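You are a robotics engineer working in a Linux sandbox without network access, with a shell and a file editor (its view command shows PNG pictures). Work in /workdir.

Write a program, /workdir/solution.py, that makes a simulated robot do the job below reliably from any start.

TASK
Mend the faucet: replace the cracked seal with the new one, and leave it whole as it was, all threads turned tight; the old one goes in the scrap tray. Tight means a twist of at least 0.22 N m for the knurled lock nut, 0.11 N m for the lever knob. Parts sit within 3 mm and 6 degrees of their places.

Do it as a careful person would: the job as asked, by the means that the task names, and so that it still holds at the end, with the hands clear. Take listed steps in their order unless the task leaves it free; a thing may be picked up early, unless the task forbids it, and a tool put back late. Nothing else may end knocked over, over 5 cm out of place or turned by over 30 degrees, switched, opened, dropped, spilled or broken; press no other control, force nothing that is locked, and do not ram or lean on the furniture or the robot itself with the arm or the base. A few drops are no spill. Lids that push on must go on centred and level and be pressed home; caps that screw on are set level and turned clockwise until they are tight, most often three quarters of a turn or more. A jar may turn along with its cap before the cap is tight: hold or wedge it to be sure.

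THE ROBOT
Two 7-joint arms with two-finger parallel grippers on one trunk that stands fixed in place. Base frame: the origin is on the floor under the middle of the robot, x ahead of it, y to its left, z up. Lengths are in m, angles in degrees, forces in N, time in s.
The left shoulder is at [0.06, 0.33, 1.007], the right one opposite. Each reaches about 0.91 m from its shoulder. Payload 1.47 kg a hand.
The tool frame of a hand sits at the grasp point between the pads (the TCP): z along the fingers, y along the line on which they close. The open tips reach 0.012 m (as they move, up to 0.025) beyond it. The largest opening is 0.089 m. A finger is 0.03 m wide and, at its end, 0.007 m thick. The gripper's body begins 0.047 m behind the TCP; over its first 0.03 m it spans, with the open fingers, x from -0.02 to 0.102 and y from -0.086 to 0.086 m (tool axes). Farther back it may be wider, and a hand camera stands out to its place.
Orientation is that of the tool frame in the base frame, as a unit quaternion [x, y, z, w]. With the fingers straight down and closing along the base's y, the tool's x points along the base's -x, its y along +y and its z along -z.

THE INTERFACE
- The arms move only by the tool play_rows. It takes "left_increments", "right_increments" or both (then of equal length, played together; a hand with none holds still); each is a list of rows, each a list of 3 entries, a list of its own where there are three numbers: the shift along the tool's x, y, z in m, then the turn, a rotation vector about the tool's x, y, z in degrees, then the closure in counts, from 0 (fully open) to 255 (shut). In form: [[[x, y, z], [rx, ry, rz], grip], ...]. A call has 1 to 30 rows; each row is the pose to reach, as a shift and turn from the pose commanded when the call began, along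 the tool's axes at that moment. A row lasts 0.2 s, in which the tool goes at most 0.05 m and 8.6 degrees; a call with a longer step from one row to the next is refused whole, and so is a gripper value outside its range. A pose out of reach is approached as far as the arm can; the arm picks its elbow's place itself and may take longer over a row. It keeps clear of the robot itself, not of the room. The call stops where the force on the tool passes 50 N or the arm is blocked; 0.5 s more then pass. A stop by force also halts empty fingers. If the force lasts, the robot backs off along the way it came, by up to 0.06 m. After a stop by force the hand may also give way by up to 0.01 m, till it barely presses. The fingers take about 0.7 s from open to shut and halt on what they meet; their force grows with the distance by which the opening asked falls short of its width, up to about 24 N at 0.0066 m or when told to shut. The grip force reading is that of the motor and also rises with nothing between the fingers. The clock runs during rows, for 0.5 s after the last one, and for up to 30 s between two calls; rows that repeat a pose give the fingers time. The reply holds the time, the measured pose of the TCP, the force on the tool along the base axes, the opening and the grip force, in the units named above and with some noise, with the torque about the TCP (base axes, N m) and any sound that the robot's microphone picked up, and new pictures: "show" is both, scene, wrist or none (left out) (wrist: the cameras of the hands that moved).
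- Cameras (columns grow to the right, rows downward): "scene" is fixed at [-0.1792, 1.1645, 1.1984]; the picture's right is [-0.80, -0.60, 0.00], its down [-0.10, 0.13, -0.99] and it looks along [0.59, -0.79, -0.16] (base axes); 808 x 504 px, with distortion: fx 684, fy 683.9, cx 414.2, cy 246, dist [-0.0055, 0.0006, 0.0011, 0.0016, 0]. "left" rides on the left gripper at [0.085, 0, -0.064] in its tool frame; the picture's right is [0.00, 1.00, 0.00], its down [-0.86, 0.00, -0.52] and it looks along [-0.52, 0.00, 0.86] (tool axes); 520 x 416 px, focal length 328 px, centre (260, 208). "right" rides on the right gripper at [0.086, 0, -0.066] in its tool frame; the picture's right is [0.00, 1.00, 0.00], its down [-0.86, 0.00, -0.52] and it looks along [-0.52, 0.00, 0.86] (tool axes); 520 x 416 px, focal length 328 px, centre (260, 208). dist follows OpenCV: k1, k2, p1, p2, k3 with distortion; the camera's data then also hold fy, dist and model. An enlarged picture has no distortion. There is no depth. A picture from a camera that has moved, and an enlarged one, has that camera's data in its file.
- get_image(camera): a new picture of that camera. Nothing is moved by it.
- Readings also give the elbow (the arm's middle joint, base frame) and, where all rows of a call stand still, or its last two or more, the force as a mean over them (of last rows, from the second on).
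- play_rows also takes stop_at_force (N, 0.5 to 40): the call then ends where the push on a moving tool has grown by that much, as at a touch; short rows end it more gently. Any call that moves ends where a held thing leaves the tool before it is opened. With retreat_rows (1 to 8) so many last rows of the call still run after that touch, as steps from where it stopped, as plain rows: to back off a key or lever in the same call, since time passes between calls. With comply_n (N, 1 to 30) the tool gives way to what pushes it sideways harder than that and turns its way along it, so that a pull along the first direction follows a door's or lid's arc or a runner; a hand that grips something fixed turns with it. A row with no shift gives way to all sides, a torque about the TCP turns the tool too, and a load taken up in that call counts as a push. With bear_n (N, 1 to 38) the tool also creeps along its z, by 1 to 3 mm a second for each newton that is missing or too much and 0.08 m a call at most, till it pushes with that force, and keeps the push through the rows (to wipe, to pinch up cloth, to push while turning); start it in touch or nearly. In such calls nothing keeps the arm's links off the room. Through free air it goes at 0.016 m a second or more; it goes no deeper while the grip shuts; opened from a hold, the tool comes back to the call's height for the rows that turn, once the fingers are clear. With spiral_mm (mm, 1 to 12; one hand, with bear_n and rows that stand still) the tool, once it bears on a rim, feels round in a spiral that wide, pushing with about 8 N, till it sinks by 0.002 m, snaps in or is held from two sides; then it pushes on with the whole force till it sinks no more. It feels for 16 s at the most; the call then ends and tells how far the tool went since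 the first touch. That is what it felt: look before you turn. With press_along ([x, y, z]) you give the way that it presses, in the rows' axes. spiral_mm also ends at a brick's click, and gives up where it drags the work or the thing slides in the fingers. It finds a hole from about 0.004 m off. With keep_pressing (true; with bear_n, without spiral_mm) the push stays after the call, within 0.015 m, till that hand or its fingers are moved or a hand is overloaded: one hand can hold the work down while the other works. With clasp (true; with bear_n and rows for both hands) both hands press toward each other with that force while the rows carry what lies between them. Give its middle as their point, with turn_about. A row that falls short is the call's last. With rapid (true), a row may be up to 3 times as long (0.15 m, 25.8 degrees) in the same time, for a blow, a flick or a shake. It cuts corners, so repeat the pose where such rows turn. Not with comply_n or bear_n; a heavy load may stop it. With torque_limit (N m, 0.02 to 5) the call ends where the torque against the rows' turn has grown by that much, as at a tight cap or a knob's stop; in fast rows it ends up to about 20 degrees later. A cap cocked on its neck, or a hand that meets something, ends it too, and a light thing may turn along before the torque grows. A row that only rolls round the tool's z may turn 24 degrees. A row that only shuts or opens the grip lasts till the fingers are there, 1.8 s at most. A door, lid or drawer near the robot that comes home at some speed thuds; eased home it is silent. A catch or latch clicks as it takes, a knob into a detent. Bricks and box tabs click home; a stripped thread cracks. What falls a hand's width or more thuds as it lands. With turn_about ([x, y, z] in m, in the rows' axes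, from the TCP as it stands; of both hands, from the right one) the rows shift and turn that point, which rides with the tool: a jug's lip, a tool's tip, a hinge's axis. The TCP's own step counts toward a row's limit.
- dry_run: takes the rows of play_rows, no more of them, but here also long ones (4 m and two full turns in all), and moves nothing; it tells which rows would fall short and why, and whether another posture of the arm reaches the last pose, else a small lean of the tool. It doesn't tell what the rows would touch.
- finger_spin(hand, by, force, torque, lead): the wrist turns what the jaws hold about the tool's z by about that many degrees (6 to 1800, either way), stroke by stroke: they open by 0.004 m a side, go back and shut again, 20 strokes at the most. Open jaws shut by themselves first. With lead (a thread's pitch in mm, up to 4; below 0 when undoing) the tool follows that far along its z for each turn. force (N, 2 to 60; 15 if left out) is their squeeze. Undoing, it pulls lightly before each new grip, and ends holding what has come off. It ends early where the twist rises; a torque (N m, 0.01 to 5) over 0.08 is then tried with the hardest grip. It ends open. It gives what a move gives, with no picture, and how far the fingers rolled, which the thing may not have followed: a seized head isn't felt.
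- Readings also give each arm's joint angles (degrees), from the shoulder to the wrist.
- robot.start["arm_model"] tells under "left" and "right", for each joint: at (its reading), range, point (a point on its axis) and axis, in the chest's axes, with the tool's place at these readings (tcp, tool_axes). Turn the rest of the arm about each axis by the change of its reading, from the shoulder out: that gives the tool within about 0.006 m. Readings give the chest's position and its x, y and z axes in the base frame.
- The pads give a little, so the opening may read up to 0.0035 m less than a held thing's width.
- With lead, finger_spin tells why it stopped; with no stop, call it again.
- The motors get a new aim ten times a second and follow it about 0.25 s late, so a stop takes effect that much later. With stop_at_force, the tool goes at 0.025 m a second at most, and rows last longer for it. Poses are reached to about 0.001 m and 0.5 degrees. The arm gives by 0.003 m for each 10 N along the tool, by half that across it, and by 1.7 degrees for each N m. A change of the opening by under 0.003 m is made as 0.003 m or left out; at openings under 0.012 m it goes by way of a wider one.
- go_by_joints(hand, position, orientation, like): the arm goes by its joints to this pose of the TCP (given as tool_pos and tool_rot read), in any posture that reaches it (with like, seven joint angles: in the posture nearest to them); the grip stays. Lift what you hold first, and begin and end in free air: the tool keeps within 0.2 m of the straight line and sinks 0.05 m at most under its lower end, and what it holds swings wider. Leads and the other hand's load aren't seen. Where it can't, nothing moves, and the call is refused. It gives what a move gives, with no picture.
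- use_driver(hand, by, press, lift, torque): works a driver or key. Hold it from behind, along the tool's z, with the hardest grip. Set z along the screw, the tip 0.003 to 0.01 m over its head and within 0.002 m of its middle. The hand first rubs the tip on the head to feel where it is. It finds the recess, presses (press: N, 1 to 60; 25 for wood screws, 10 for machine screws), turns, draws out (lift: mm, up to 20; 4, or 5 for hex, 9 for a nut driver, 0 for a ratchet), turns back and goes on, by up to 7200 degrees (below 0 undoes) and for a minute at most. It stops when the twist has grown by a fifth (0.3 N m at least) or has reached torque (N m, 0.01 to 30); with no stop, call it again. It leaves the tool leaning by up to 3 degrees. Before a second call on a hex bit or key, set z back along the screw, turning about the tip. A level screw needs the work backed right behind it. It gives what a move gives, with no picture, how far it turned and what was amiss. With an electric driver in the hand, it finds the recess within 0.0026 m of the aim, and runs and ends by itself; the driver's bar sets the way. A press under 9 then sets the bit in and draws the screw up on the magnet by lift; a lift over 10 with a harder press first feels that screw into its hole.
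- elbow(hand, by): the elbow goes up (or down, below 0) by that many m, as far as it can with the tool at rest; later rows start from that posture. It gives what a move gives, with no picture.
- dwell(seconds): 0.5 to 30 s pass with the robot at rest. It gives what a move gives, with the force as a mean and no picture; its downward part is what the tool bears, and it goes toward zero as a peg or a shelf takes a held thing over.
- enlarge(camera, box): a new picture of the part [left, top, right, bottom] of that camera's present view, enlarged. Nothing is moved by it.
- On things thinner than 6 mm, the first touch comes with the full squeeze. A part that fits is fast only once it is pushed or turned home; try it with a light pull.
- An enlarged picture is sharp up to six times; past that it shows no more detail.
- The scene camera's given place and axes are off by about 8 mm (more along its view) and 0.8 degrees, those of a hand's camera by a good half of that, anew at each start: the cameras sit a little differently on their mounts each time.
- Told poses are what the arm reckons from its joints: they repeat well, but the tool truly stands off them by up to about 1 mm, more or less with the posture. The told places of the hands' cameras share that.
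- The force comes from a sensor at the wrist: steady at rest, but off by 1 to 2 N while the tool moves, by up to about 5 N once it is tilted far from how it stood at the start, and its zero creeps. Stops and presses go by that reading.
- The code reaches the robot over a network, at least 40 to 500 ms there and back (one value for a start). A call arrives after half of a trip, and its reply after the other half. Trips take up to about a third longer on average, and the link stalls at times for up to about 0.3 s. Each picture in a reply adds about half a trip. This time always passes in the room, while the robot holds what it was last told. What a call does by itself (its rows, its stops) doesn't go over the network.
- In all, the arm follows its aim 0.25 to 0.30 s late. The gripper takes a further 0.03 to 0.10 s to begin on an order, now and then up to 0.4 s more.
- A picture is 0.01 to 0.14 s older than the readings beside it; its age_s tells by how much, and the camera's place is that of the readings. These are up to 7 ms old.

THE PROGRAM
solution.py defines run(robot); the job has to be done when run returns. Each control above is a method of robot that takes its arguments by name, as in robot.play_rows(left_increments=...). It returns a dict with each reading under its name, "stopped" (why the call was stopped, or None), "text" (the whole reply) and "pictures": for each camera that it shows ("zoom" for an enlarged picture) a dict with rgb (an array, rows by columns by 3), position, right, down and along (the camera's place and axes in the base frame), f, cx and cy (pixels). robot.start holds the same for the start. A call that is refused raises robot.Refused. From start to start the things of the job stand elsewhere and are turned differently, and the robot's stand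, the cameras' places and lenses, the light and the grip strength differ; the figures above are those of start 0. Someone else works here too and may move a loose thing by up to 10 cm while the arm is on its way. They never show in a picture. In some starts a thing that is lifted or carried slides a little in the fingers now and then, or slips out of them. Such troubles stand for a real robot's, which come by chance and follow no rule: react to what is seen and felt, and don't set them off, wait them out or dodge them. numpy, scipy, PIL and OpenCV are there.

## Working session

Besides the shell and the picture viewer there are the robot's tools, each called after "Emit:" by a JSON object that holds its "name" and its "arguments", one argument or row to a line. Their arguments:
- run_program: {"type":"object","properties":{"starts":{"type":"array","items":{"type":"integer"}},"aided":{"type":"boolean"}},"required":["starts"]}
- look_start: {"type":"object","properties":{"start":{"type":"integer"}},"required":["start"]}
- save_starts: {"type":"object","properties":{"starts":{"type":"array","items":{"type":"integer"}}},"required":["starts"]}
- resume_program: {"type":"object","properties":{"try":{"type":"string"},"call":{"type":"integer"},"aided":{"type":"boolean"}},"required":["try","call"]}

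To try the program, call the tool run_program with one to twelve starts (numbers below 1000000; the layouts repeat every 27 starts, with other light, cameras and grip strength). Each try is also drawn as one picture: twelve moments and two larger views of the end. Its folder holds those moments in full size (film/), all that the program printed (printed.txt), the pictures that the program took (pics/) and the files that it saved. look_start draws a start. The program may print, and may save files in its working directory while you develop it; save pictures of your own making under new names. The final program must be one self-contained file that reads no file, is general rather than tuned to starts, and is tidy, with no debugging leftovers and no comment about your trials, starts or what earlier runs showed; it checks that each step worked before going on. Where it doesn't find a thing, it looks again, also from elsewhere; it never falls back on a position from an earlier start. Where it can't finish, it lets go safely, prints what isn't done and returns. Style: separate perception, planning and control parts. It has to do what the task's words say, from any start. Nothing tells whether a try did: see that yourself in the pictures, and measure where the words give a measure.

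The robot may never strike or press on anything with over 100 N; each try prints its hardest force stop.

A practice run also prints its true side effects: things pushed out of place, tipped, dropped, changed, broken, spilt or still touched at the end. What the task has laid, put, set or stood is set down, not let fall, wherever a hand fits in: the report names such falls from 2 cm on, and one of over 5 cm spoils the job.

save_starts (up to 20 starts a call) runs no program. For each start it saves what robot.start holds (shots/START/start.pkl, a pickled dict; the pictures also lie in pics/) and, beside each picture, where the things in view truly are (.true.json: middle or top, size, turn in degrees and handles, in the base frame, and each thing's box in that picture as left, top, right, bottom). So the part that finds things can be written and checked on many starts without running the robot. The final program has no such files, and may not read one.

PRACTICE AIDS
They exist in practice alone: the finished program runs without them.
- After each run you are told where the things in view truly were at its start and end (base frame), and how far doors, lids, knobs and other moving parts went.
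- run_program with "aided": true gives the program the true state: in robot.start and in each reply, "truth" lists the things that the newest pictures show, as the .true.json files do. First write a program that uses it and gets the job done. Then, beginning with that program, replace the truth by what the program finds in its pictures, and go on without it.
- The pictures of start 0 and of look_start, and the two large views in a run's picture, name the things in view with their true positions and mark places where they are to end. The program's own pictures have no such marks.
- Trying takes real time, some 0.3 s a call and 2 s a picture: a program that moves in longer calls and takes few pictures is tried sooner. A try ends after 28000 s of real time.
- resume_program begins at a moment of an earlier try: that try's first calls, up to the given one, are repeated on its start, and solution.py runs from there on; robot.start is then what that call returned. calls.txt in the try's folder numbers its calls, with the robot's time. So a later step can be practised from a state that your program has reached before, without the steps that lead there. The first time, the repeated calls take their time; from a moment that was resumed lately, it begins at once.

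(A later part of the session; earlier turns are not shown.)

```bash
cd /workdir/dev && cp -r src src_v073 && wc -l src/*.py && grep -n "def " src/f_job.py
```

```text
   130 src/a_base.py
   213 src/b_shapes.py
   441 src/c_perception.py
   419 src/d_planning.py
   140 src/e_control.py
  1071 src/f_job.py
  2414 total
8:def need(value, complaint):
14:def room_for(part):
22:    def __init__(self, robot):
26:    def slab(self):
44:    def run(self):
59:    def calibrate(self, arm, dot, outward):
97:    def map(self, arm, bench, outward):
131:    def __init__(self, arm, bench):
140:    def go(self, goal):
147:    def travel(self, goal):
161:    def _sweep(self, near, distance):
170:    def _pick_out(self, part, view, point):
175:        def possible(spot):
180:        def candidates():
199:    def find(self, part, near):
219:    def find_tray(self):
229:    def measure(self, reach=0.004, swing=5, shape=None, cost=0.04):
240:    def close_on(self, part, pose):
254:    def release(self, opening=None):
260:    def has_dropped(self):
263:    def is_plain(self):
267:    def is_steady(self):
279:    def opening_for(self, part):
282:    def _draw_out(self, part):
300:    def _hover(self, part):
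323:    def take(self, part):
347:    def _over_free_place(self, taker, keep_off):
361:    def set_down(self, taker=None, keep_off=()):
380:    def pass_over(self, part):
389:    def lay_in_tray(self):
412:    def tip_over(self):
425:    def fetch(self, part, over_post):
438:    def let_go(self):
455:def search_pattern(step, rings=2):
464:    def __init__(self, arm, idle_arm, bench):
472:    def steps(self):
487:    def sight_post(self):
494:    def over_post(self, yaw=None):
500:    def height_on_post(self, part, yaw):
511:    def stands_proud(self, part, yaw):
518:    def stand_back(self, point):
524:    def lever_side(self):
529:    def comes_free(self):
536:    def unscrew(self, part):
553:    def lift_off(self, part):
572:    def lay_aside(self, part, near):
590:    def grip_spout(self, seat, height):
611:    def remeasure_spout(self):
626:    def top_over(self, seat):
630:    def lift_spout(self, seat):
643:    def enter_spout(self, seat):
649:        def tool_for(z, offset):
669:    def seat_spout(self, seat):
685:    def spout_height(self, seat):
696:    def settle_top_seal(self):
710:    def move_spout(self, source, target):
732:    def park_spout(self):
746:    def return_spout(self):
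753:    def spout_error(self, yaw):
764:    def swivel_spout(self, yaw, tolerance=0.7):
782:    def uncover(self, part):
806:    def steep_approach(self, yaw):
814:    def cock_on_shoulder(self, push):
823:    def lift_old_seal(self, yaw):
850:    def scrap_old_seal(self):
872:    def leave_post(self, yaw):
877:    def hang_new_seal(self, yaw):
886:    def lower_new_seal(self, foot, yaw):
918:    def press_seal_home(self, foot, yaw):
931:    def fit_new_seal(self):
948:    def lower_onto_post(self, part, yaw, rest):
967:    def start_thread(self, part):
973:    def bears_twist(self, part):
991:    def screw_down(self, part, height):
1007:    def fasten(self, part, yaw, height):
1014:    def put_back(self, part):
1031:    def reach_for_nut(self, yaw):
1036:    def lock_spout(self):
1056:def run(robot):
```

```bash
cd /workdir/dev && cat ed.py build.py summ.sh; ls /workdir; ls /workdir/tries 2>/dev/null | tail -30
```

```text
def sub(f,a,b):
    f='/workdir/dev/src/'+{'a':'a_base','b':'b_shapes','c':'c_perception','d':'d_planning','e':'e_control','f':'f_job'}[f]+'.py' if len(f)==1 else f
    s=open(f).read(); assert s.count(a)==1,(f,s.count(a),a); open(f,'w').write(s.replace(a,b))
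"""build.py [final] [job file]: concatenates src/*.py into ../solution.py (with the dev harness unless 'final')."""
import sys,glob,re
final='final' in sys.argv
extra=[a for a in sys.argv[1:] if a.endswith('.py')]
txt=''.join(open(f).read() for f in sorted(glob.glob('/workdir/dev/src/*.py')))
open('/workdir/dev/main.py','w').write(txt+'\n\ndef trace(*a): pass\n')
if final:
    txt='\n'.join(l for l in txt.split('\n') if not l.lstrip().startswith('trace(')).rstrip('\n')+'\n'
else:
    txt+='\n'+''.join(open(f).read() for f in extra)+open('/workdir/dev/harness.py').read()
open('/workdir/solution.py','w').write(txt)
compile(txt,'solution.py','exec'); print('lines',txt.count('\n'))
cd /workdir/runs
for d in $1_*; do echo "== $d $(wc -l < $d/calls.txt) $(grep -E '\] yaws' $d/trace.txt | cut -d' ' -f6) $(head -1 $d/printed.txt | cut -c1-90)"; grep -E "^.{0,14}(dropped|swept|spout yaw|enter spout|forms)|SOUND" $d/trace.txt | sed 's/  */ /g' | awk '/spout yaw/{printf "yaw %s; ", $5; next} /enter spout/{printf "e%.0f ", $5*1000; next} /forms/{printf "f:%s ", $5; next} /SOUND/{printf "THUD "; next} {printf "\n  %s\n", substr($0,1,90)}' ; echo; done
dev
pics
runs
shots
solution.py
start0
```

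```bash
cd /workdir/dev && sed -n 1,455p src/f_job.py
```

```text
# =============================================================================
# Skills: surveying the bench, and handling the things on it
# =============================================================================

LEAST_SQUEEZE = 0.6  # jaws that rest with less hold nothing


def need(value, complaint):
    if value is None:
        raise Failure(complaint)
    return value


def room_for(part):
    """The radius of what an enlarged picture has to show around a lying part."""
    return 0.075 if part.handle else 0.05


class Survey:
    """Finds the faucet, calibrates the working hand's camera on it, and maps the bench."""

    def __init__(self, robot):
        self.robot = robot
        self.arms = [Arm(robot, side) for side in ("left", "right")]

    def slab(self):
        """Where the speckled slab is, from where it shows in several pictures."""
        sightings, first = [], [arm.pose for arm in self.arms]
        views = [arm.camera.view(self.robot.start["pictures"][arm.side], arm.width) for arm in self.arms]
        for shift in ((0.06, 0.1, 0), (0.1, -0.1, 0), (0.12, 0, -0.06), None):
            sightings += [(view.pose.origin, view.ray(pixel)) for view in views
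                          if (pixel := slab_pixel(view)) is not None]
            for i, one in enumerate(sightings):
                for other in sightings[:i]:
                    point, miss = meeting_point(*np.array([one, other]).transpose(1, 0, 2))
                    if one[1] @ other[1] < 0.985 and miss < 0.02 and 0.2 < (point - one[0]) @ one[1] < 1.2:
                        return point
            if shift is not None:
                for arm, pose in zip(self.arms, first):
                    arm.slide_to(pose.origin + shift)
                views = [arm.look() for arm in self.arms]
        raise Failure("the faucet is not to be seen")

    def run(self):
        """Returns the arm that is to do the work, the other one, and the bench."""
        slab = self.slab()
        arm, idle = sorted(self.arms, key=lambda one: span(one.chain.shoulder, slab))
        glimpse = idle.look()
        idle.swing_to(idle.chain.waiting_pose())
        outward = arm.chain.outward(slab)
        arm.swing_to(arm.camera.tool_for(slab, 0.45, outward, 31))
        overview = arm.look()
        slab = overview.on_level(need(slab_pixel(overview), "the faucet's slab is not to be seen from above"), slab[2])
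        dot = self.calibrate(arm, slab + UP * (DOT_LEVEL - SLAB_TOP), outward)
        foot = dot - UP * DOT_LEVEL
        idle.camera.wood = table_tint(glimpse, foot)
        return arm, idle, self.map(arm, Bench(foot, TableMap(foot)), outward)

    def calibrate(self, arm, dot, outward):
        """Looks at the knob's red dot from all sides and touches it. Returns where it is."""
        sightings = []
        for aside, tilt in (((0, 0.08, 0), 31), ((-0.02, -0.08, 0), 22), ((-0.06, 0, 0), 40), ((0.02, 0, 0), 31)):
            if len(sightings) < 2:
                arm.move(arm.camera.tool_for(dot + turn("z", outward) @ aside, 0.25, outward, tilt))
                view = arm.look_at(dot, 0.06)
                if (pixel := sight_dot(view, dot, 0.05)) is not None:
                    sightings.append((view, pixel))
        if len(sightings) < 2:
            raise Failure("the knob's red dot is not to be seen")
        dot, miss = meeting_point(np.array([view.pose.origin for view, _ in sightings]),
                                  np.array([view.ray(pixel) for view, pixel in sightings]))
        if miss > 0.004:
            raise Failure("the views of the knob do not agree")
        for angle, height in ((-130, 0.04), (-45, 0.015), (45, 0.04), (130, 0.015), (90, 0.04), (0, 0.02), (-90, 0.04)):
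            if len(sightings) < 6:
                arm.move(tool_pose(dot + UP * max(height, 0.04), outward + angle))
                arm.move(tool_pose(dot + UP * height, outward + angle))
                view = arm.look_at(dot, 0.025)
                if (pixel := sight_dot(view, dot, 0.018)) is not None:
                    sightings.append((view, pixel))
                arm.rise_to(dot[2] + 0.04)
        if len(sightings) < 5:
            raise Failure("the knob's red dot is not to be seen from near")
        dot, _ = calibrate(arm.camera, sightings, dot)
        arm.move(tool_pose(dot + UP * 0.04, outward))
        arm.jaws(0)
        if not arm.feel_along(-UP * 0.028, 2, 0.001):
            raise Failure("the knob is not felt where it is seen")
        top = arm.pose.origin[2] - tip_reach(0)
        arm.rise_to(top + 0.042)
        arm.jaws(FULL_OPENING)
        dot, misfit = calibrate(arm.camera, sightings, dot, top + 0.0003)
        if misfit > 2:
            raise Failure("the hand's camera cannot be calibrated")
        return dot

    def map(self, arm, bench, outward):
        foot = bench.foot
        arm.move(arm.camera.tool_for(foot, 0.46, outward, 31))
        view = arm.look()
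        view.wood = arm.camera.wood = table_tint(view, foot)
        faucet = fit_yaw(view, FAUCET, Pose(foot), 180)
        spout = fit_yaw(view, TUBE, bench.on_post(SPOUT.seat), 180)
        lever = fit_yaw(view, HANDLE, bench.on_post(LEVER.seat, faucet.pose.yaw), 8)
        trace('yaws', faucet.pose.yaw, faucet.score, spout.pose.yaw, spout.score, lever.pose.yaw, lever.score, view.wood)
        if min(faucet.score, spout.score, lever.score) < 0.15:
            raise Failure("it cannot be made out how the faucet is turned")
        bench.yaw, bench.spout_yaw, bench.lever_yaw = faucet.pose.yaw, spout.pose.yaw, lever.pose.yaw
        bench.peg = faucet.pose.to_world(PEG_FROM_FAUCET)
        bench.places = {part: bench.seat(part) for part in (KNOB, LEVER, DOME, NUT, GLIDE, SPOUT)}
        planner, views = Planner(arm.chain, arm.camera, bench), [view]
        for angle in (-110, 120):
            pose = planner.viewpoint(foot + 0.15 * heading(outward + angle), 0.46)
            if pose is not None:
                arm.move(pose)
                views.append(arm.look())
        for view in views:
            bench.table.add(view)
            bench.tray = bench.tray or find_tray(view, foot[2])
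        seal = best_of(fit_lying(view, NEW_SEAL, Pose(view.on_level(view.centre, foot[2])), 0.24, bench.table.surrounds)
                       for view in views)
        trace('new seal', seal.pose, seal.score)
        if seal.score > 0.25:
            bench.places[NEW_SEAL] = seal.pose
        return bench


class Hand:
    """Finds, takes, carries and sets down things on the bench with one arm."""

    def __init__(self, arm, bench):
        self.arm, self.bench = arm, bench
        self.planner = Planner(arm.chain, arm.camera, bench)
        self.hold = None
        self.left_at = Pose(bench.foot)  # where the last part has left the jaws
        self.blocked = []  # the grasps that have failed since the last good one
        self.other, self.waiting = None, False
        self.uncover = None  # the way to get a part from under the spout, where there is one

    def go(self, goal):
        """Goes to the goal, once the other hand has made way."""
        if not self.other.waiting:
            self.other.travel(self.other.arm.chain.waiting_pose())
        self.waiting, self.other.waiting = False, True
        self.travel(goal)

    def travel(self, goal):
        """Goes to the goal over the things on the bench."""
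        opening = self.hold.width if self.hold else max(self.arm.width, 0.03)
        route = need(self.planner.route(self.arm.aim, goal, opening, self.hold), "there is no free way for the hand")
        if self.hold and self.hold.part is not SPOUT and route[1].origin[2] > goal.origin[2] + 0.06:
            route = self.planner.sloped(route, self.hold)
            trace('sloped', span(route[1].origin, route[0].origin), span(route[2].origin, route[0].origin))
        for pose in route:
            self.arm.lift_elbow()
            self.arm.move(pose, step=0.03 if self.hold else 0.045, slack=0.02)
        trace('at', self.arm.pose.origin, tool_angles(self.arm.pose.axes).round(1), self.arm.joints)

    # ---- searching

    def _sweep(self, near, distance):
        """Points of the table with pictures of them: first where a thing was, then all around the faucet."""
        foot = self.bench.foot
        ring = [foot + 0.2 * heading(self.arm.chain.outward(foot) + angle) for angle in (-110, 180, 110, -55, 55, 0)]
        for point in [at_height(near, foot[2]), *sorted(ring, key=lambda spot: span(spot, near))]:
            if pose := self.planner.viewpoint(point, distance):
                self.go(pose)
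                yield point, self.arm.look()

    def _pick_out(self, part, view, point):
        """Looks for the part in the picture, upright or fallen. Notes its place and returns it as it lies, or None."""
        bench = self.bench
        taken = [pose.origin for pose in bench.places.values()] + [bench.foot]

        def possible(spot):
            on_slab = np.all(np.abs(upright(bench.foot, bench.yaw).to_local(spot)[:2]) < (0.075, 0.055))
            return on_slab == (spot[2] > bench.foot[2] + SLAB_TOP / 2) and span(spot, bench.foot) < 0.38 \
                and all(span(spot, other) > 0.025 for other in taken)

        def candidates():
            for guess, reach in [(Pose(point), 0.16)] * 2 + [(bench.on_post(SLAB_TOP), 0.07)]:
                if rough := find_lying(view, part, guess, reach, possible, least=0.18):
                    yield rough
            yield from map(Pose, bench.table.changes(view, lambda points: bench.covers(points, view.pose.origin)))

        arm, far, room = self.arm, self.arm.aim, room_for(part) + 0.01
        for rough in candidates():
            form, fit = recognise(arm.look_at(rough.origin, room), part, rough, 0.018, possible)
            if fit.score > 0.24 and (near := self.planner.viewpoint(fit.pose.origin, 0.19, slanted=True)):
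                self.go(near)
                form, fit = recognise(arm.look_at(fit.pose.origin, room), part, fit.pose, 0.008, possible)
                if fit.score > 0.3:
                    bench.places[form] = fit.pose
                    return form
                self.go(far)
            taken.append(rough.origin)
        return None

    def find(self, part, near):
        """Searches the bench for a part, and rights it if it has fallen over. Notes and returns its place, or None."""
        places = self.bench.places
        for _ in range(8):
            for form in (part, *FALLEN.get(part, ())):
                places.pop(form, None)
            self.arm.jaws(FULL_OPENING)
            sightings = (self._pick_out(part, view, point) for point, view in self._sweep(near, 0.33))
            form = next(filter(None, sightings), None)
            if form in (part, None):
                return places.get(part)
            near = places[form].origin
            if self.take(form):
                if self.is_plain():
                    self.tip_over()
                self.set_down()
                near = self.left_at.origin
                places.pop(form, None)
        raise Failure(f"the {part.name} cannot be set upright")

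    def find_tray(self):
        bench = self.bench
        for _, view in self._sweep(bench.tray.origin if bench.tray else bench.foot, 0.36):
            if tray := find_tray(view, bench.foot[2]):
                bench.tray = tray
                return tray
        raise Failure("the scrap tray is not to be found")

    # ---- holding

    def measure(self, reach=0.004, swing=5, shape=None, cost=0.04):
        """How the held part sits in the jaws now."""
        part, pose = self.hold.part, self.hold.pose
        middle = (self.arm.pose * pose).to_world([0, 0, part.shape.height * 0.6])
        view = self.arm.look_at(middle, max(part.shape.radius, 0.02) + reach + 0.006)
        shape = shape or (seal_shape(self.arm.width) if part.rubber else part.shape)
        pivot = np.zeros(3) if part is SPOUT else None
        fit = fit_held(view, shape, pose, reach, swing, cost, pivot, [(POST, Pose(self.bench.foot))])
        trace('held', part.name, fit.pose.origin, 'change', (pose.inverse() * fit.pose).origin * 1000, Rotation.from_matrix((pose.inverse() * fit.pose).axes).as_rotvec(degrees=True).round(1), fit.score, 'world', self.arm.pose * fit.pose)
        return fit

    def close_on(self, part, pose):
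        """Shuts the jaws on the part at that pose. Returns whether they hold it."""
        arm = self.arm
        soft = part.rubber and not self.bench.is_at_post(pose.origin)
        arm.jaws(SOFT_GRIP if soft else 0)
        trace('grip', part.name, arm.width, arm.squeeze, arm.force)
        if not (arm.squeeze > LEAST_SQUEEZE if soft else -0.004 < arm.width - part.width < 0.0035):
            return False
        if not part.sides:
            pose = upright(pose.origin, tool_angles(arm.pose.axes)[0])
        self.hold, arm.lost_at = Hold(part, arm.pose.inverse() * pose, arm.width), None
        self.bench.places.pop(part, None)
        return True

    def release(self, opening=None):
        """Opens the jaws, and notes where the part has left them."""
        self.left_at = ((self.has_dropped() and self.arm.lost_at) or self.arm.pose) * self.hold.pose
        self.arm.jaws(opening or self.hold.part.width + 0.012)
        self.hold = None

    def has_dropped(self):
        return self.arm.width < self.hold.width - 0.008 or self.arm.squeeze < LEAST_SQUEEZE

    def is_plain(self):
        """Whether the part is held from straight above, and from its plain side."""
        return np.abs(tool_angles(self.hold.pose.axes.T)).max() < 4

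    def is_steady(self):
        """Whether the held part still sits as it did when it was taken."""
        if self.has_dropped():
            return False
        before, now = self.hold.seen, self.measure()
        change = before.pose.inverse() * now.pose
        loose = 3 if self.hold.part.rubber else 1
        return now.score > max(0.15, 0.5 * before.score) and np.linalg.norm(change.origin) < 0.0016 * loose \
            and change.lean < 3.5 * loose

    # ---- taking and setting down

    def opening_for(self, part):
        return part.width + 0.013 + 2 * self.arm.camera.error

    def _draw_out(self, part):
        """Draws a hemmed-in part into the open, by its hole or its top. Returns whether there is a way to do so."""
        arm, places = self.arm, self.bench.places
        if (plan := self.planner.drag(part, self.opening_for(part))) is None:
            return False
        touch, shift = plan
        arm.jaws(0)
        self.go(touch.shifted(UP * 0.07))
        arm.move(touch.shifted(UP * (part.shape.height + 0.012)))
        if arm.feel(touch, 3):
            arm.feel_along(-UP * 0.0015, 8)
        trace('poke', (arm.pose.origin - touch.origin) * 1000, tool_angles(touch.axes), shift, arm.stop_reason[:20], arm.force)
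        arm.feel_along(shift, 7, 0.003)
        trace('drawn', (arm.pose.origin - touch.origin) * 1000, arm.stop_reason[:20], arm.force)
        places[part] = places[part].shifted((arm.pose.origin - touch.origin) * [1, 1, 0])
        arm.rise_to(touch.origin[2] + 0.07)
        return True

    def _hover(self, part):
        """Goes over the lying part, following it if it has been moved. Returns the tool pose in which to grip it."""
        arm, places, opening = self.arm, self.bench.places, self.opening_for(part)
        near = self.left_at.origin
        for _ in range(8):
            pose = places.get(part) or need(self.find(part, near), f"the {part.name} is not to be found")
            grasp = self.planner.grasp(part, pose, opening, self.blocked)
            if grasp is None:
                freed = self._draw_out(part) or (self.uncover and self.uncover(part))
                near = pose.origin if freed else self.other.pass_over(part)
                continue
            arm.jaws(opening + 0.01)
            self.go(grasp.shifted(UP * 0.06))
            seen = find_lying(arm.look_at(pose.origin + UP * 0.005, room_for(part)), part, pose, 0.018)
            if seen is None:
                near = places.pop(part).origin
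                continue
            places[part], turned = seen, wrap(seen.yaw - pose.yaw) * bool(part.sides)
            if span(seen.origin, pose.origin) < 0.006 and abs(turned) < 6:
                yaw, tilt, _ = tool_angles(grasp.axes)
                return grip_pose(part, seen.origin, yaw + turned, tilt)
        raise Failure(f"the {part.name} does not stay where it is seen")

    def take(self, part):
        """Takes a lying part and lifts it a little. Returns whether the jaws have got it."""
        arm, opening = self.arm, self.opening_for(part)
        grasp = self._hover(part)
        arm.jaws(opening)
        arm.move(grasp.shifted(UP * (part.shape.height + 0.003)))
        open_tips, down = tip_reach(opening), -grasp.axes[2, 2]
        touching = grasp.origin[2] - part.grab - (tip_reach(part.width) - open_tips) * down
        touched = arm.feel(Pose(at_height(grasp.origin, touching - 0.004), grasp.axes), 2.5)
        error = arm.pose.origin[2] - touching if touched else 0.0
        trace('table touch', error * 1000, touched)
        if error < 0.003:
            growth = (tip_reach(SOFT_GRIP if part.rubber else part.width) - open_tips) * down
            arm.move(Pose(at_height(grasp.origin, touching + error + growth + part.grab), grasp.axes))
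            if self.close_on(part, self.bench.places[part].shifted(UP * error)):
                self.hold.pose.origin[1] = 0.0
                self.hold.seen, self.blocked = self.measure(), []
                arm.rise_to(arm.aim.origin[2] + 0.05)
                return True
        self.blocked.append(grasp)
        arm.jaws(opening)
        arm.rise_to(grasp.origin[2] + 0.06)
        return False

    def _over_free_place(self, taker, keep_off):
        """Carries the held part over a bare place of the table. Returns the tool pose that sets it there."""
        bench, hold, tried = self.bench, self.hold, []
        while len(tried) < 6 and (place := self.planner.parking(hold, taker.arm.chain, [*keep_off, *tried])):
            tried.append(place.origin)
            self.go(hold.tool_at(place).shifted(UP * 0.075))
            view = self.arm.look()
            bench.table.revise(view, place.origin, 0.045, [(LOAD, (view.tool * hold.pose).shifted(-UP * 0.006))])
            trace('park', hold.part.name, place, bench.table.room_at(place.origin))
            free = bench.table.room_at(place.origin) > hold.part.shape.radius + 0.006
            if free or hold.part.handle or self.has_dropped():
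                return hold.tool_at(place)
        raise Failure(f"there is no free place for the {hold.part.name}")

    def set_down(self, taker=None, keep_off=()):
        """Sets the held part on the bare table, for this hand or the `taker`. Returns whether it is then seen there."""
        arm, bench, part = self.arm, self.bench, self.hold.part
        goal = None if self.has_dropped() else self._over_free_place(taker or self, keep_off)
        if not self.has_dropped():
            arm.move(goal.shifted(UP * 0.032))
        if self.has_dropped():
            self.release()
            trace('dropped', part.name, self.left_at)
            return False
        arm.feel(goal.shifted(-UP * 0.03), 2.5, 0.003)
        trace('down', (arm.pose.origin - goal.origin) * 1000)
        self.release(part.width + 0.016)
        arm.rise_to(bench.foot[2] + 0.085)
        guess = upright(at_height(self.left_at.origin, bench.foot[2]), self.left_at.yaw)
        if pose := find_lying(arm.look_at(guess.origin, room_for(part) + 0.01), part, guess, 0.028):
            bench.places[part] = pose
        return pose is not None

    def pass_over(self, part):
        """Brings a lying part to where the other hand can get at it. Returns where to look for it."""
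        pose = self.bench.places[part]
        need(self.planner.grasp(part, pose, self.opening_for(part)), f"the {part.name} cannot be got at")
        if not self.take(part):
            return pose.origin
        self.set_down(self.other)
        return self.left_at.origin

    def lay_in_tray(self):
        """Lays the held seal in the scrap tray. Returns whether it has stayed in the jaws until then."""
        arm, bench, unmoved = self.arm, self.bench, False
        for _ in range(5):
            if self.has_dropped():
                break
            if (goal := self.planner.over_tray(self.hold)) is None:
                raise OutOfReach("the scrap tray is out of reach")
            self.go(goal.shifted(UP * 0.13))
            if unmoved or shows_tray(arm.look(), bench.tray):
                arm.move(goal.shifted(UP * 0.04))
                arm.feel(goal.shifted(-UP * 0.012), 2, 0.003)
                trace('in tray', (arm.pose.origin - goal.origin) * 1000, arm.width, arm.joints)
                break
            before = bench.tray
            unmoved = span(self.find_tray().origin, before.origin) < 0.005 + arm.camera.error
        else:
            raise Failure("the scrap tray does not stay where it is seen")
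        laid = not self.has_dropped()
        self.release(0.056)
        arm.rise_to(arm.aim.origin[2] + 0.08)
        return laid

    def tip_over(self):
        """Turns the held, fallen part toward upright, so that it settles on its next face when it is set down."""
        arm, hold, part = self.arm, self.hold, self.hold.part
        if part.hook:
            begin, end = need(self.planner.peg_sweep(hold), f"there is no room to turn the {part.name} over")
            self.go(begin.shifted(UP * 0.06))
            arm.feel(begin, 5, 0.004)
            arm.feel(end, 30, 0.003)
            trace('swept', (arm.pose.origin - end.origin) * 1000, arm.width, arm.stop_reason[:30], arm.joints)
            arm.rise_to(arm.aim.origin[2] + 0.06)
        axes, middle = tool_axes(0, TIPPING_TILT), hold.pose.to_world([0, 0, part.shape.height / 2])
        hold.pose = Pose(middle - axes[2] * (part.shape.radius + 0.004), axes.T @ turn("z", 180 * (part.handle < 0)))

    def fetch(self, part, over_post):
        """Brings a lying part, held upright and steady, to the pose `over_post`. False: it has fallen at the post."""
        for _ in range(8):
            if not self.take(part):
                continue
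            if self.is_plain() and self.is_steady():
                self.go(self.hold.tool_at(over_post))
                if self.is_steady():
                    return True
            if not self.set_down() and self.bench.is_at_post(self.left_at.origin):
                return False
        raise Failure(f"the {part.name} cannot be brought to the faucet")

    def let_go(self):
        """Lowers what the jaws hold until something bears it, opens them and goes up."""
        arm = self.arm
        if self.hold and not self.has_dropped():
            arm.feel(Pose(at_height(arm.aim.origin, self.bench.foot[2]), arm.aim.axes), 3, 0.005)
        arm.jaws(min(arm.width + 0.016, FULL_OPENING))
        arm.feel_along(UP * max(0.02, self.bench.foot[2] + 0.3 - arm.aim.origin[2]), 10, 0.005)


# =============================================================================
# The job
# =============================================================================

TURNS = 6  # of both threads
DRAG = 1.1  # how far the lock nut takes the spout along as it gets tight


def search_pattern(step, rings=2):
```

```bash
cd /workdir/dev && sed -n 455,1071p src/f_job.py | head -330
```

```text
def search_pattern(step, rings=2):
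    """Level offsets: none, then rings of growing size."""
    return [np.zeros(3)] + [ring * step * heading(angle) for ring in range(1, rings + 1)
                            for angle in (0, 180, 90, 270, 45, 225, 135, 315)[:4 * ring]]


class Repair:
    """The steps of the repair."""

    def __init__(self, arm, idle_arm, bench):
        self.arm, self.bench = arm, bench
        self.hand, helper = Hand(arm, bench), Hand(idle_arm, bench)
        self.hand.other, helper.other, helper.waiting = helper, self.hand, True
        self.planner, self.hand.uncover = self.hand.planner, self.uncover
        self.outward = arm.chain.outward(bench.foot)
        self.clear = bench.foot[2] + POST_TOP + 0.012

    def steps(self):
        """The name, the method and the arguments of each step."""
        steps = [(f"take off the {part.name}", self.lay_aside, part, self.bench.foot)
                 for part in (KNOB, LEVER, DOME, NUT, GLIDE)]
        steps += [("set the spout and its top seal on the peg", self.park_spout),
                  ("put the cracked seal in the scrap tray", self.scrap_old_seal),
                  ("fit the new seal", self.fit_new_seal),
                  ("put back the spout and its top seal", self.return_spout),
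                  ("put back the glide ring", self.put_back, GLIDE),
                  ("put back the knurled lock nut", self.lock_spout)]
        steps += [(f"put back the {part.name}", self.put_back, part) for part in (DOME, LEVER, KNOB)]
        return steps + [("take the hand clear", self.stand_back, self.bench.foot)]

    # ---- looking at the faucet

    def sight_post(self):
        """Where the bare post stands for the hand in its present posture."""
        foot = self.bench.foot
        fit = fit_shape(self.arm.look_at(foot + UP * 0.17, 0.035), POST, Pose(foot), level_slides(0.003))
        trace('post', (fit.pose.origin - foot) * 1000, fit.score)
        return fit.pose.origin if fit.score > 0.15 else foot

    def over_post(self, yaw=None):
        """Takes the empty hand up over the post."""
        if span(self.arm.aim.origin, self.bench.foot) < 0.1:
            self.arm.rise_to(self.clear + 0.035)
        self.hand.go(tool_pose(at_height(self.bench.foot, self.clear + 0.04), self.outward if yaw is None else yaw))

    def height_on_post(self, part, yaw):
        """How far over its seat the part is seen from over the post, or None."""
        self.over_post(yaw)
        seat = self.bench.seat(part)
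        view = self.arm.look_at(seat.origin + UP * (part.shape.height + 0.006), 0.04)
        bodies = [(POST, Pose(self.bench.foot))] * (part is not KNOB)
        fit = fit_shape(view, part.shape, seat.shifted(UP * 0.009), [slide(UP * 0.012), *level_slides(0.001)], bodies,
                        costs=[0, 0.03, 0.03], accept=lambda pose: has_colour(view, part, pose, bodies))
        trace('on post', part.name, (fit.pose.origin - seat.origin) * 1000, fit.score, getattr(view, 'colour', None))
        return fit.pose.origin[2] - seat.origin[2] if fit.score > 0.25 else None

    def stands_proud(self, part, yaw):
        """Whether the part is seen to sit too high on the post, from this side or else from another."""
        for side in (yaw, self.outward + 50, self.outward - 50):
            if (height := self.height_on_post(part, side)) is not None:
                return height > 0.003
        return False

    def stand_back(self, point):
        """Takes the hand to where its camera looks down on the point from afar."""
        self.hand.go(self.arm.camera.tool_for(at_height(point, self.bench.foot[2]), 0.42, self.outward, 31))

    # ---- taking apart

    def lever_side(self):
        """The hand's yaw for the lever: along its handle, whichever way the wrist does better."""
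        yaw = self.bench.lever_yaw
        return yaw if abs(wrap(yaw - self.outward)) < 135 else yaw + 180

    def comes_free(self):
        """Whether a light pull lifts the held part."""
        before = self.arm.pose.origin[2]
        stopped = self.arm.feel_along(UP * 0.005, 6, 0.001)
        trace('pull', stopped, (self.arm.pose.origin[2] - before) * 1000, self.arm.force)
        return self.hand.has_dropped() or (not stopped and self.arm.pose.origin[2] > before + 0.002)

    def unscrew(self, part):
        """Undoes the part stroke by stroke until a light pull lifts it. Returns whether the jaws got hold of it."""
        arm, seat = self.arm, self.bench.seat(part)
        for stroke in range(26):
            pose = seat.shifted(UP * min(stroke, 14) * part.pitch / 2)
            if stroke:
                arm.roll(180, step=20, free=True)
                arm.move(grip_pose(part, pose.origin, self.outward - 90))
            if not self.hand.close_on(part, pose):
                return False
            arm.roll(-180, part.pitch / 2)
            if self.comes_free():
                trace('free after', stroke + 1)
                return True
            self.hand.release(part.width + 0.013)
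        raise Failure(f"the {part.name} does not come off its thread")

    def lift_off(self, part):
        """Lifts the part off the post, if it is there. Returns whether the jaws got hold of it."""
        arm, hand, seat = self.arm, self.hand, self.bench.seat(part)
        yaw = self.lever_side() if part is LEVER else self.outward - 90 * bool(part.pitch)
        arm.jaws(part.width + 0.024)
        self.over_post(yaw)
        arm.feel(grip_pose(part, seat.origin, yaw), 8, 0.005)
        for _ in range(3):
            if not (self.unscrew(part) if part.pitch else hand.close_on(part, seat)):
                arm.jaws(part.width + 0.024)
                self.over_post(yaw)
                return False
            rise = self.clear - (arm.aim * hand.hold.pose).origin[2]
            if not arm.feel_along(UP * rise, 10, 0.005) or hand.has_dropped():
                return True
            hand.release()
            arm.feel(grip_pose(part, seat.origin, yaw), 8, 0.005)
        raise Failure(f"the {part.name} does not come off")

    def lay_aside(self, part, near):
        """Brings the part to a bare place of the table: from the post, or from where it has fallen near that point."""
        hand, bench = self.hand, self.bench
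        for _ in range(6):
            held = bench.is_at_post(near) and self.lift_off(part)
            if not held and (pose := hand.find(part, near)):
                if pose.origin[2] < bench.foot[2] + 0.01 and not bench.is_in_tray(pose.origin):
                    return
                held = hand.take(part)
            if held and hand.set_down():
                return
            if not held and part not in bench.places and bench.is_at_post(near):
                break
            near = hand.left_at.origin if held else bench.foot
        raise Failure(f"the {part.name} has been lost")

    # ---- the spout

    def grip_spout(self, seat, height):
        """Takes the spout by its tube, `height` over its seat or down on it. Returns at which height that is."""
        arm, hand, guess = self.arm, self.hand, seat.shifted(UP * height)
        bodies = [(POST, Pose(self.bench.foot))]
        for _ in range(3):
            arm.jaws(0.045)
            hand.go((guess * SPOUT_HELD.inverse()).shifted(UP * 0.07))
            view, guesses = arm.look(), (guess, seat) if height > 0.025 else (guess,)
            fit = best_of(fit_yaw(view, TUBE, pose, 25, bodies) for pose in guesses)
            trace('tube', [fit_yaw(view, TUBE, pose, 25, bodies).score for pose in guesses])
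            trace('spout', fit.pose, fit.score)
            if fit.score < 0.2:
                raise Failure("the spout is not to be seen where it was left")
            guess = fit.pose
            grasp = guess * SPOUT_HELD.inverse()
            arm.move(grasp.shifted(UP * 0.04))
            if not arm.feel(grasp, 5, 0.004) and hand.close_on(SPOUT, guess):
                hand.hold.pose = SPOUT_HELD
                return guess.origin[2] - seat.origin[2]
        raise Failure("the spout cannot be gripped")

    def remeasure_spout(self):
        """Updates how the spout sits in the jaws, where it swings at the lightest knock. Returns its pose."""
        hand = self.hand
        if hand.has_dropped():
            raise Slipped("the spout has slipped out of the fingers")
        last = self.arm.pose * hand.hold.pose
        shape, cost = (FREE_SPOUT, 0.02) if last.origin[2] > self.top_over(last) + 0.008 else (SPOUT.shape, 0.06)
        fit = hand.measure(0.006, 7, shape, cost)
        if fit.score < 0.42:
            fit = best_of((fit, hand.measure(0.03, 15, shape, 0.06)))
        if fit.score < 0.2:
            raise Failure("it cannot be made out how the spout sits in the fingers")
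        hand.hold.pose = fit.pose
        return self.arm.pose * fit.pose

    def top_over(self, seat):
        """The height at which the post or the peg ends."""
        return self.bench.foot[2] + (POST_TOP if self.bench.is_at_post(seat.origin) else PEG_TOP)

    def lift_spout(self, seat):
        """Draws the held spout off the post or the peg."""
        arm, hand, top = self.arm, self.hand, self.top_over(seat)
        for _ in range(5):
            pose = self.remeasure_spout()
            if pose.origin[2] > top + 0.008:
                return
            level = upright(pose.origin, pose.yaw)
            if pose.lean > 2.5:
                arm.feel(hand.hold.tool_at(level), 6, 0.002)
            arm.feel_along(UP * (top + 0.016 - pose.origin[2]), 12, 0.004)
        raise Failure("the spout does not come off")

    def enter_spout(self, seat):
        """Carries the held spout over the post or the peg, and lowers it until its bore is on the close fit there."""
        arm, hand = self.arm, self.hand
        entry = self.bench.foot[2] + (SHOULDER - 0.001 if self.bench.is_at_post(seat.origin) else PEG_TOP - 0.002)
        leaning = seat.nudged(swivel(0.5 * np.cross(heading(seat.yaw), UP)))

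        def tool_for(z, offset):
            return hand.hold.tool_at(Pose(at_height(seat.origin + turn("z", seat.yaw) @ offset, z), leaning.axes))

        hand.go(hand.hold.tool_at(Pose(at_height(seat.origin, self.top_over(seat) + 0.02), seat.axes)))
        for offset in search_pattern(0.0007) * 2:
            z = self.remeasure_spout().origin[2]
            if z > entry + 0.008:
                arm.move(tool_for(z + 0.002, offset))
                arm.feel(tool_for(entry + 0.004, offset), 3, 0.004)
                if self.remeasure_spout().origin[2] > entry + 0.008:
                    continue
            arm.move(tool_for(entry + 0.003, offset))
            arm.feel(tool_for(entry - 0.012, offset), 3.5, 0.001)
            z = (arm.pose * hand.hold.pose).origin[2]
            trace('enter spout', z - entry, offset * 1000, arm.force)
            if z < entry - 0.006 or hand.has_dropped():
                return
            arm.rise_to(arm.aim.origin[2] + entry + 0.004 - z)
        raise Failure("the spout does not go on")

    def seat_spout(self, seat):
        """Pushes the entered spout down; where it sticks, eases the side load and lifts its tube a little."""
        arm, hand = self.arm, self.hand
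        arm.rest()
        free = arm.force
        for _ in range(6):
            hub = arm.aim * hand.hold.pose
            arm.feel_along(UP * (seat.origin[2] - 0.002 - hub.origin[2]), 7, 0.0025)
            hub = arm.pose * hand.hold.pose
            trace('seat spout', hub.origin[2] - seat.origin[2], arm.force - free)
            if hub.origin[2] < seat.origin[2] + 0.002 or hand.has_dropped():
                return
            ease = 0.00025 * (arm.force - free) * [1, 1, 0] + UP * 0.001
            tube_up = swivel(0.7 * np.cross(heading(seat.yaw), UP), hub.to_world([0, 0, 0.02]) - arm.aim.origin)
            arm.play([arm.aim.nudged(tube_up).shifted(ease)] * 2)

    def spout_height(self, seat):
        """How far over its seat the spout with its top seal is seen from over its tube, or None."""
        above = seat * SPOUT_HELD.inverse()
        self.hand.go(Pose(at_height(above.origin, max(above.origin[2] + 0.07, self.arm.aim.origin[2])), above.axes))
        view = self.arm.look_at(seat.origin + UP * 0.075, 0.06)
        bodies = [(POST, Pose(self.bench.foot))]
        fit = fit_shape(view, SPOUT.shape, seat.shifted(UP * 0.034), [slide(UP * 0.038), *level_slides(0.001)], bodies,
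                        accept=lambda pose: has_colour(view, SPOUT, pose, bodies))
        trace('spout height', (fit.pose.origin - seat.origin) * 1000, fit.score)
        return fit.pose.origin[2] - seat.origin[2] if fit.score > 0.2 else None

    def settle_top_seal(self):
        """Where the top seal has caught on the post's shoulder, centres it from two sides so that it slides down."""
        arm, bench = self.arm, self.bench
        for side in (45, -45, 45, -45):
            yaw = self.outward + wrap(bench.spout_yaw + side - self.outward, 180)
            height = self.height_on_post(TOP_SEAL, yaw)
            if height is not None and height < 0.004:
                return
            arm.jaws(0.066)
            arm.feel(grip_pose(GLIDE, bench.seat(GLIDE).origin, yaw), 4, 0.005)
            arm.jaws(0)
            arm.jaws(0.066)
        self.over_post()

    def move_spout(self, source, target):
        """Moves the spout to the other seat, anew where it slides back, sticks or leaves its top seal behind."""
        arm, hand, bench = self.arm, self.hand, self.bench
        seat, height = source, 0.0
        for _ in range(7):
            apart = self.grip_spout(seat, height) < height - 0.02
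            with suppress(Slipped):
                if seat is source or apart:
                    self.lift_spout(seat)
                    self.enter_spout(target)
                self.seat_spout(target)
            hand.release(0.045)
            seat = bench.places[SPOUT] = min(source, target, key=lambda one: span(one.origin, hand.left_at.origin))
            arm.rise_to(arm.aim.origin[2] + 0.05)
            height = self.spout_height(seat)
            if (height is None or height > 0.004) and bench.is_at_post(seat.origin):
                self.settle_top_seal()
                height = self.spout_height(seat)
            if need(height, "the spout with its top seal is not to be seen") < 0.004 and seat is target:
                return
        raise Failure("the spout does not go down to its seat")

    def park_spout(self):
        arm, bench = self.arm, self.bench
        seat = need(self.planner.peg_pose(), "the spout cannot be set on its peg")
        for rise in (0.07, 0.12, 0.17):
            self.hand.go((seat * SPOUT_HELD.inverse()).shifted(UP * rise))
            fit = fit_shape(arm.look_at(bench.peg + UP * 0.05, 0.055), PEG, upright(bench.peg, bench.yaw),
                            level_slides(0.02), contrast=0.06)
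            trace('peg', fit.pose, fit.score)
            if fit.score > 0.2:
                bench.peg = fit.pose.origin
                self.move_spout(bench.seat(SPOUT), upright(bench.peg + UP * PEG_FOOT, seat.yaw))
                return
        raise Failure("the peg is not to be seen")

    def return_spout(self):
        seat = self.bench.on_post(SPOUT.seat, self.bench.spout_yaw + DRAG)
        self.hand.go((seat * SPOUT_HELD.inverse()).shifted(UP * 0.095))
        self.move_spout(self.bench.places[SPOUT], upright(self.sight_post() + UP * SPOUT.seat, seat.yaw))
        self.bench.places[SPOUT] = seat
        self.settle_top_seal()

    def spout_error(self, yaw):
        """By how much the spout is seen to be turned from that yaw."""
        places = self.bench.places
        self.stand_back(places[SPOUT].origin)
        fit = fit_yaw(self.arm.look(), TUBE, places[SPOUT], 40)
        trace('spout yaw', fit.pose.yaw, fit.score)
        if fit.score < 0.2:
            raise Failure("the spout is not to be seen")
        places[SPOUT] = fit.pose
        return wrap(fit.pose.yaw - yaw)

    def swivel_spout(self, yaw, tolerance=0.7):
        """Swivels the loose spout to that yaw."""
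        arm, places = self.arm, self.bench.places
        for _ in range(4):
            error = self.spout_error(yaw)
            if abs(error) < tolerance:
                return
            grasps = swivel_grasps(places[SPOUT], -error - 0.3 * np.sign(error))
            arm.jaws(0.045)
            self.hand.go(grasps[0].shifted(UP * 0.04))
            if not arm.feel(grasps[0], 5, 0.004):
                arm.jaws(0)
                arm.play(grasps[1:], stop_at_force=8)
                trace('swivelled', error, arm.stop_reason[:30], arm.force)
                places[SPOUT] = upright(places[SPOUT].origin, azimuth(arm.pose.origin - places[SPOUT].origin))
            arm.jaws(0.045)
            arm.rise_to(arm.aim.origin[2] + 0.07)

    def uncover(self, part):
        """Moves a part from under the spout, which is unlocked and swivelled for that. Returns whether it can be."""
        hand, bench, opening = self.hand, self.bench, self.hand.opening_for(part)
```

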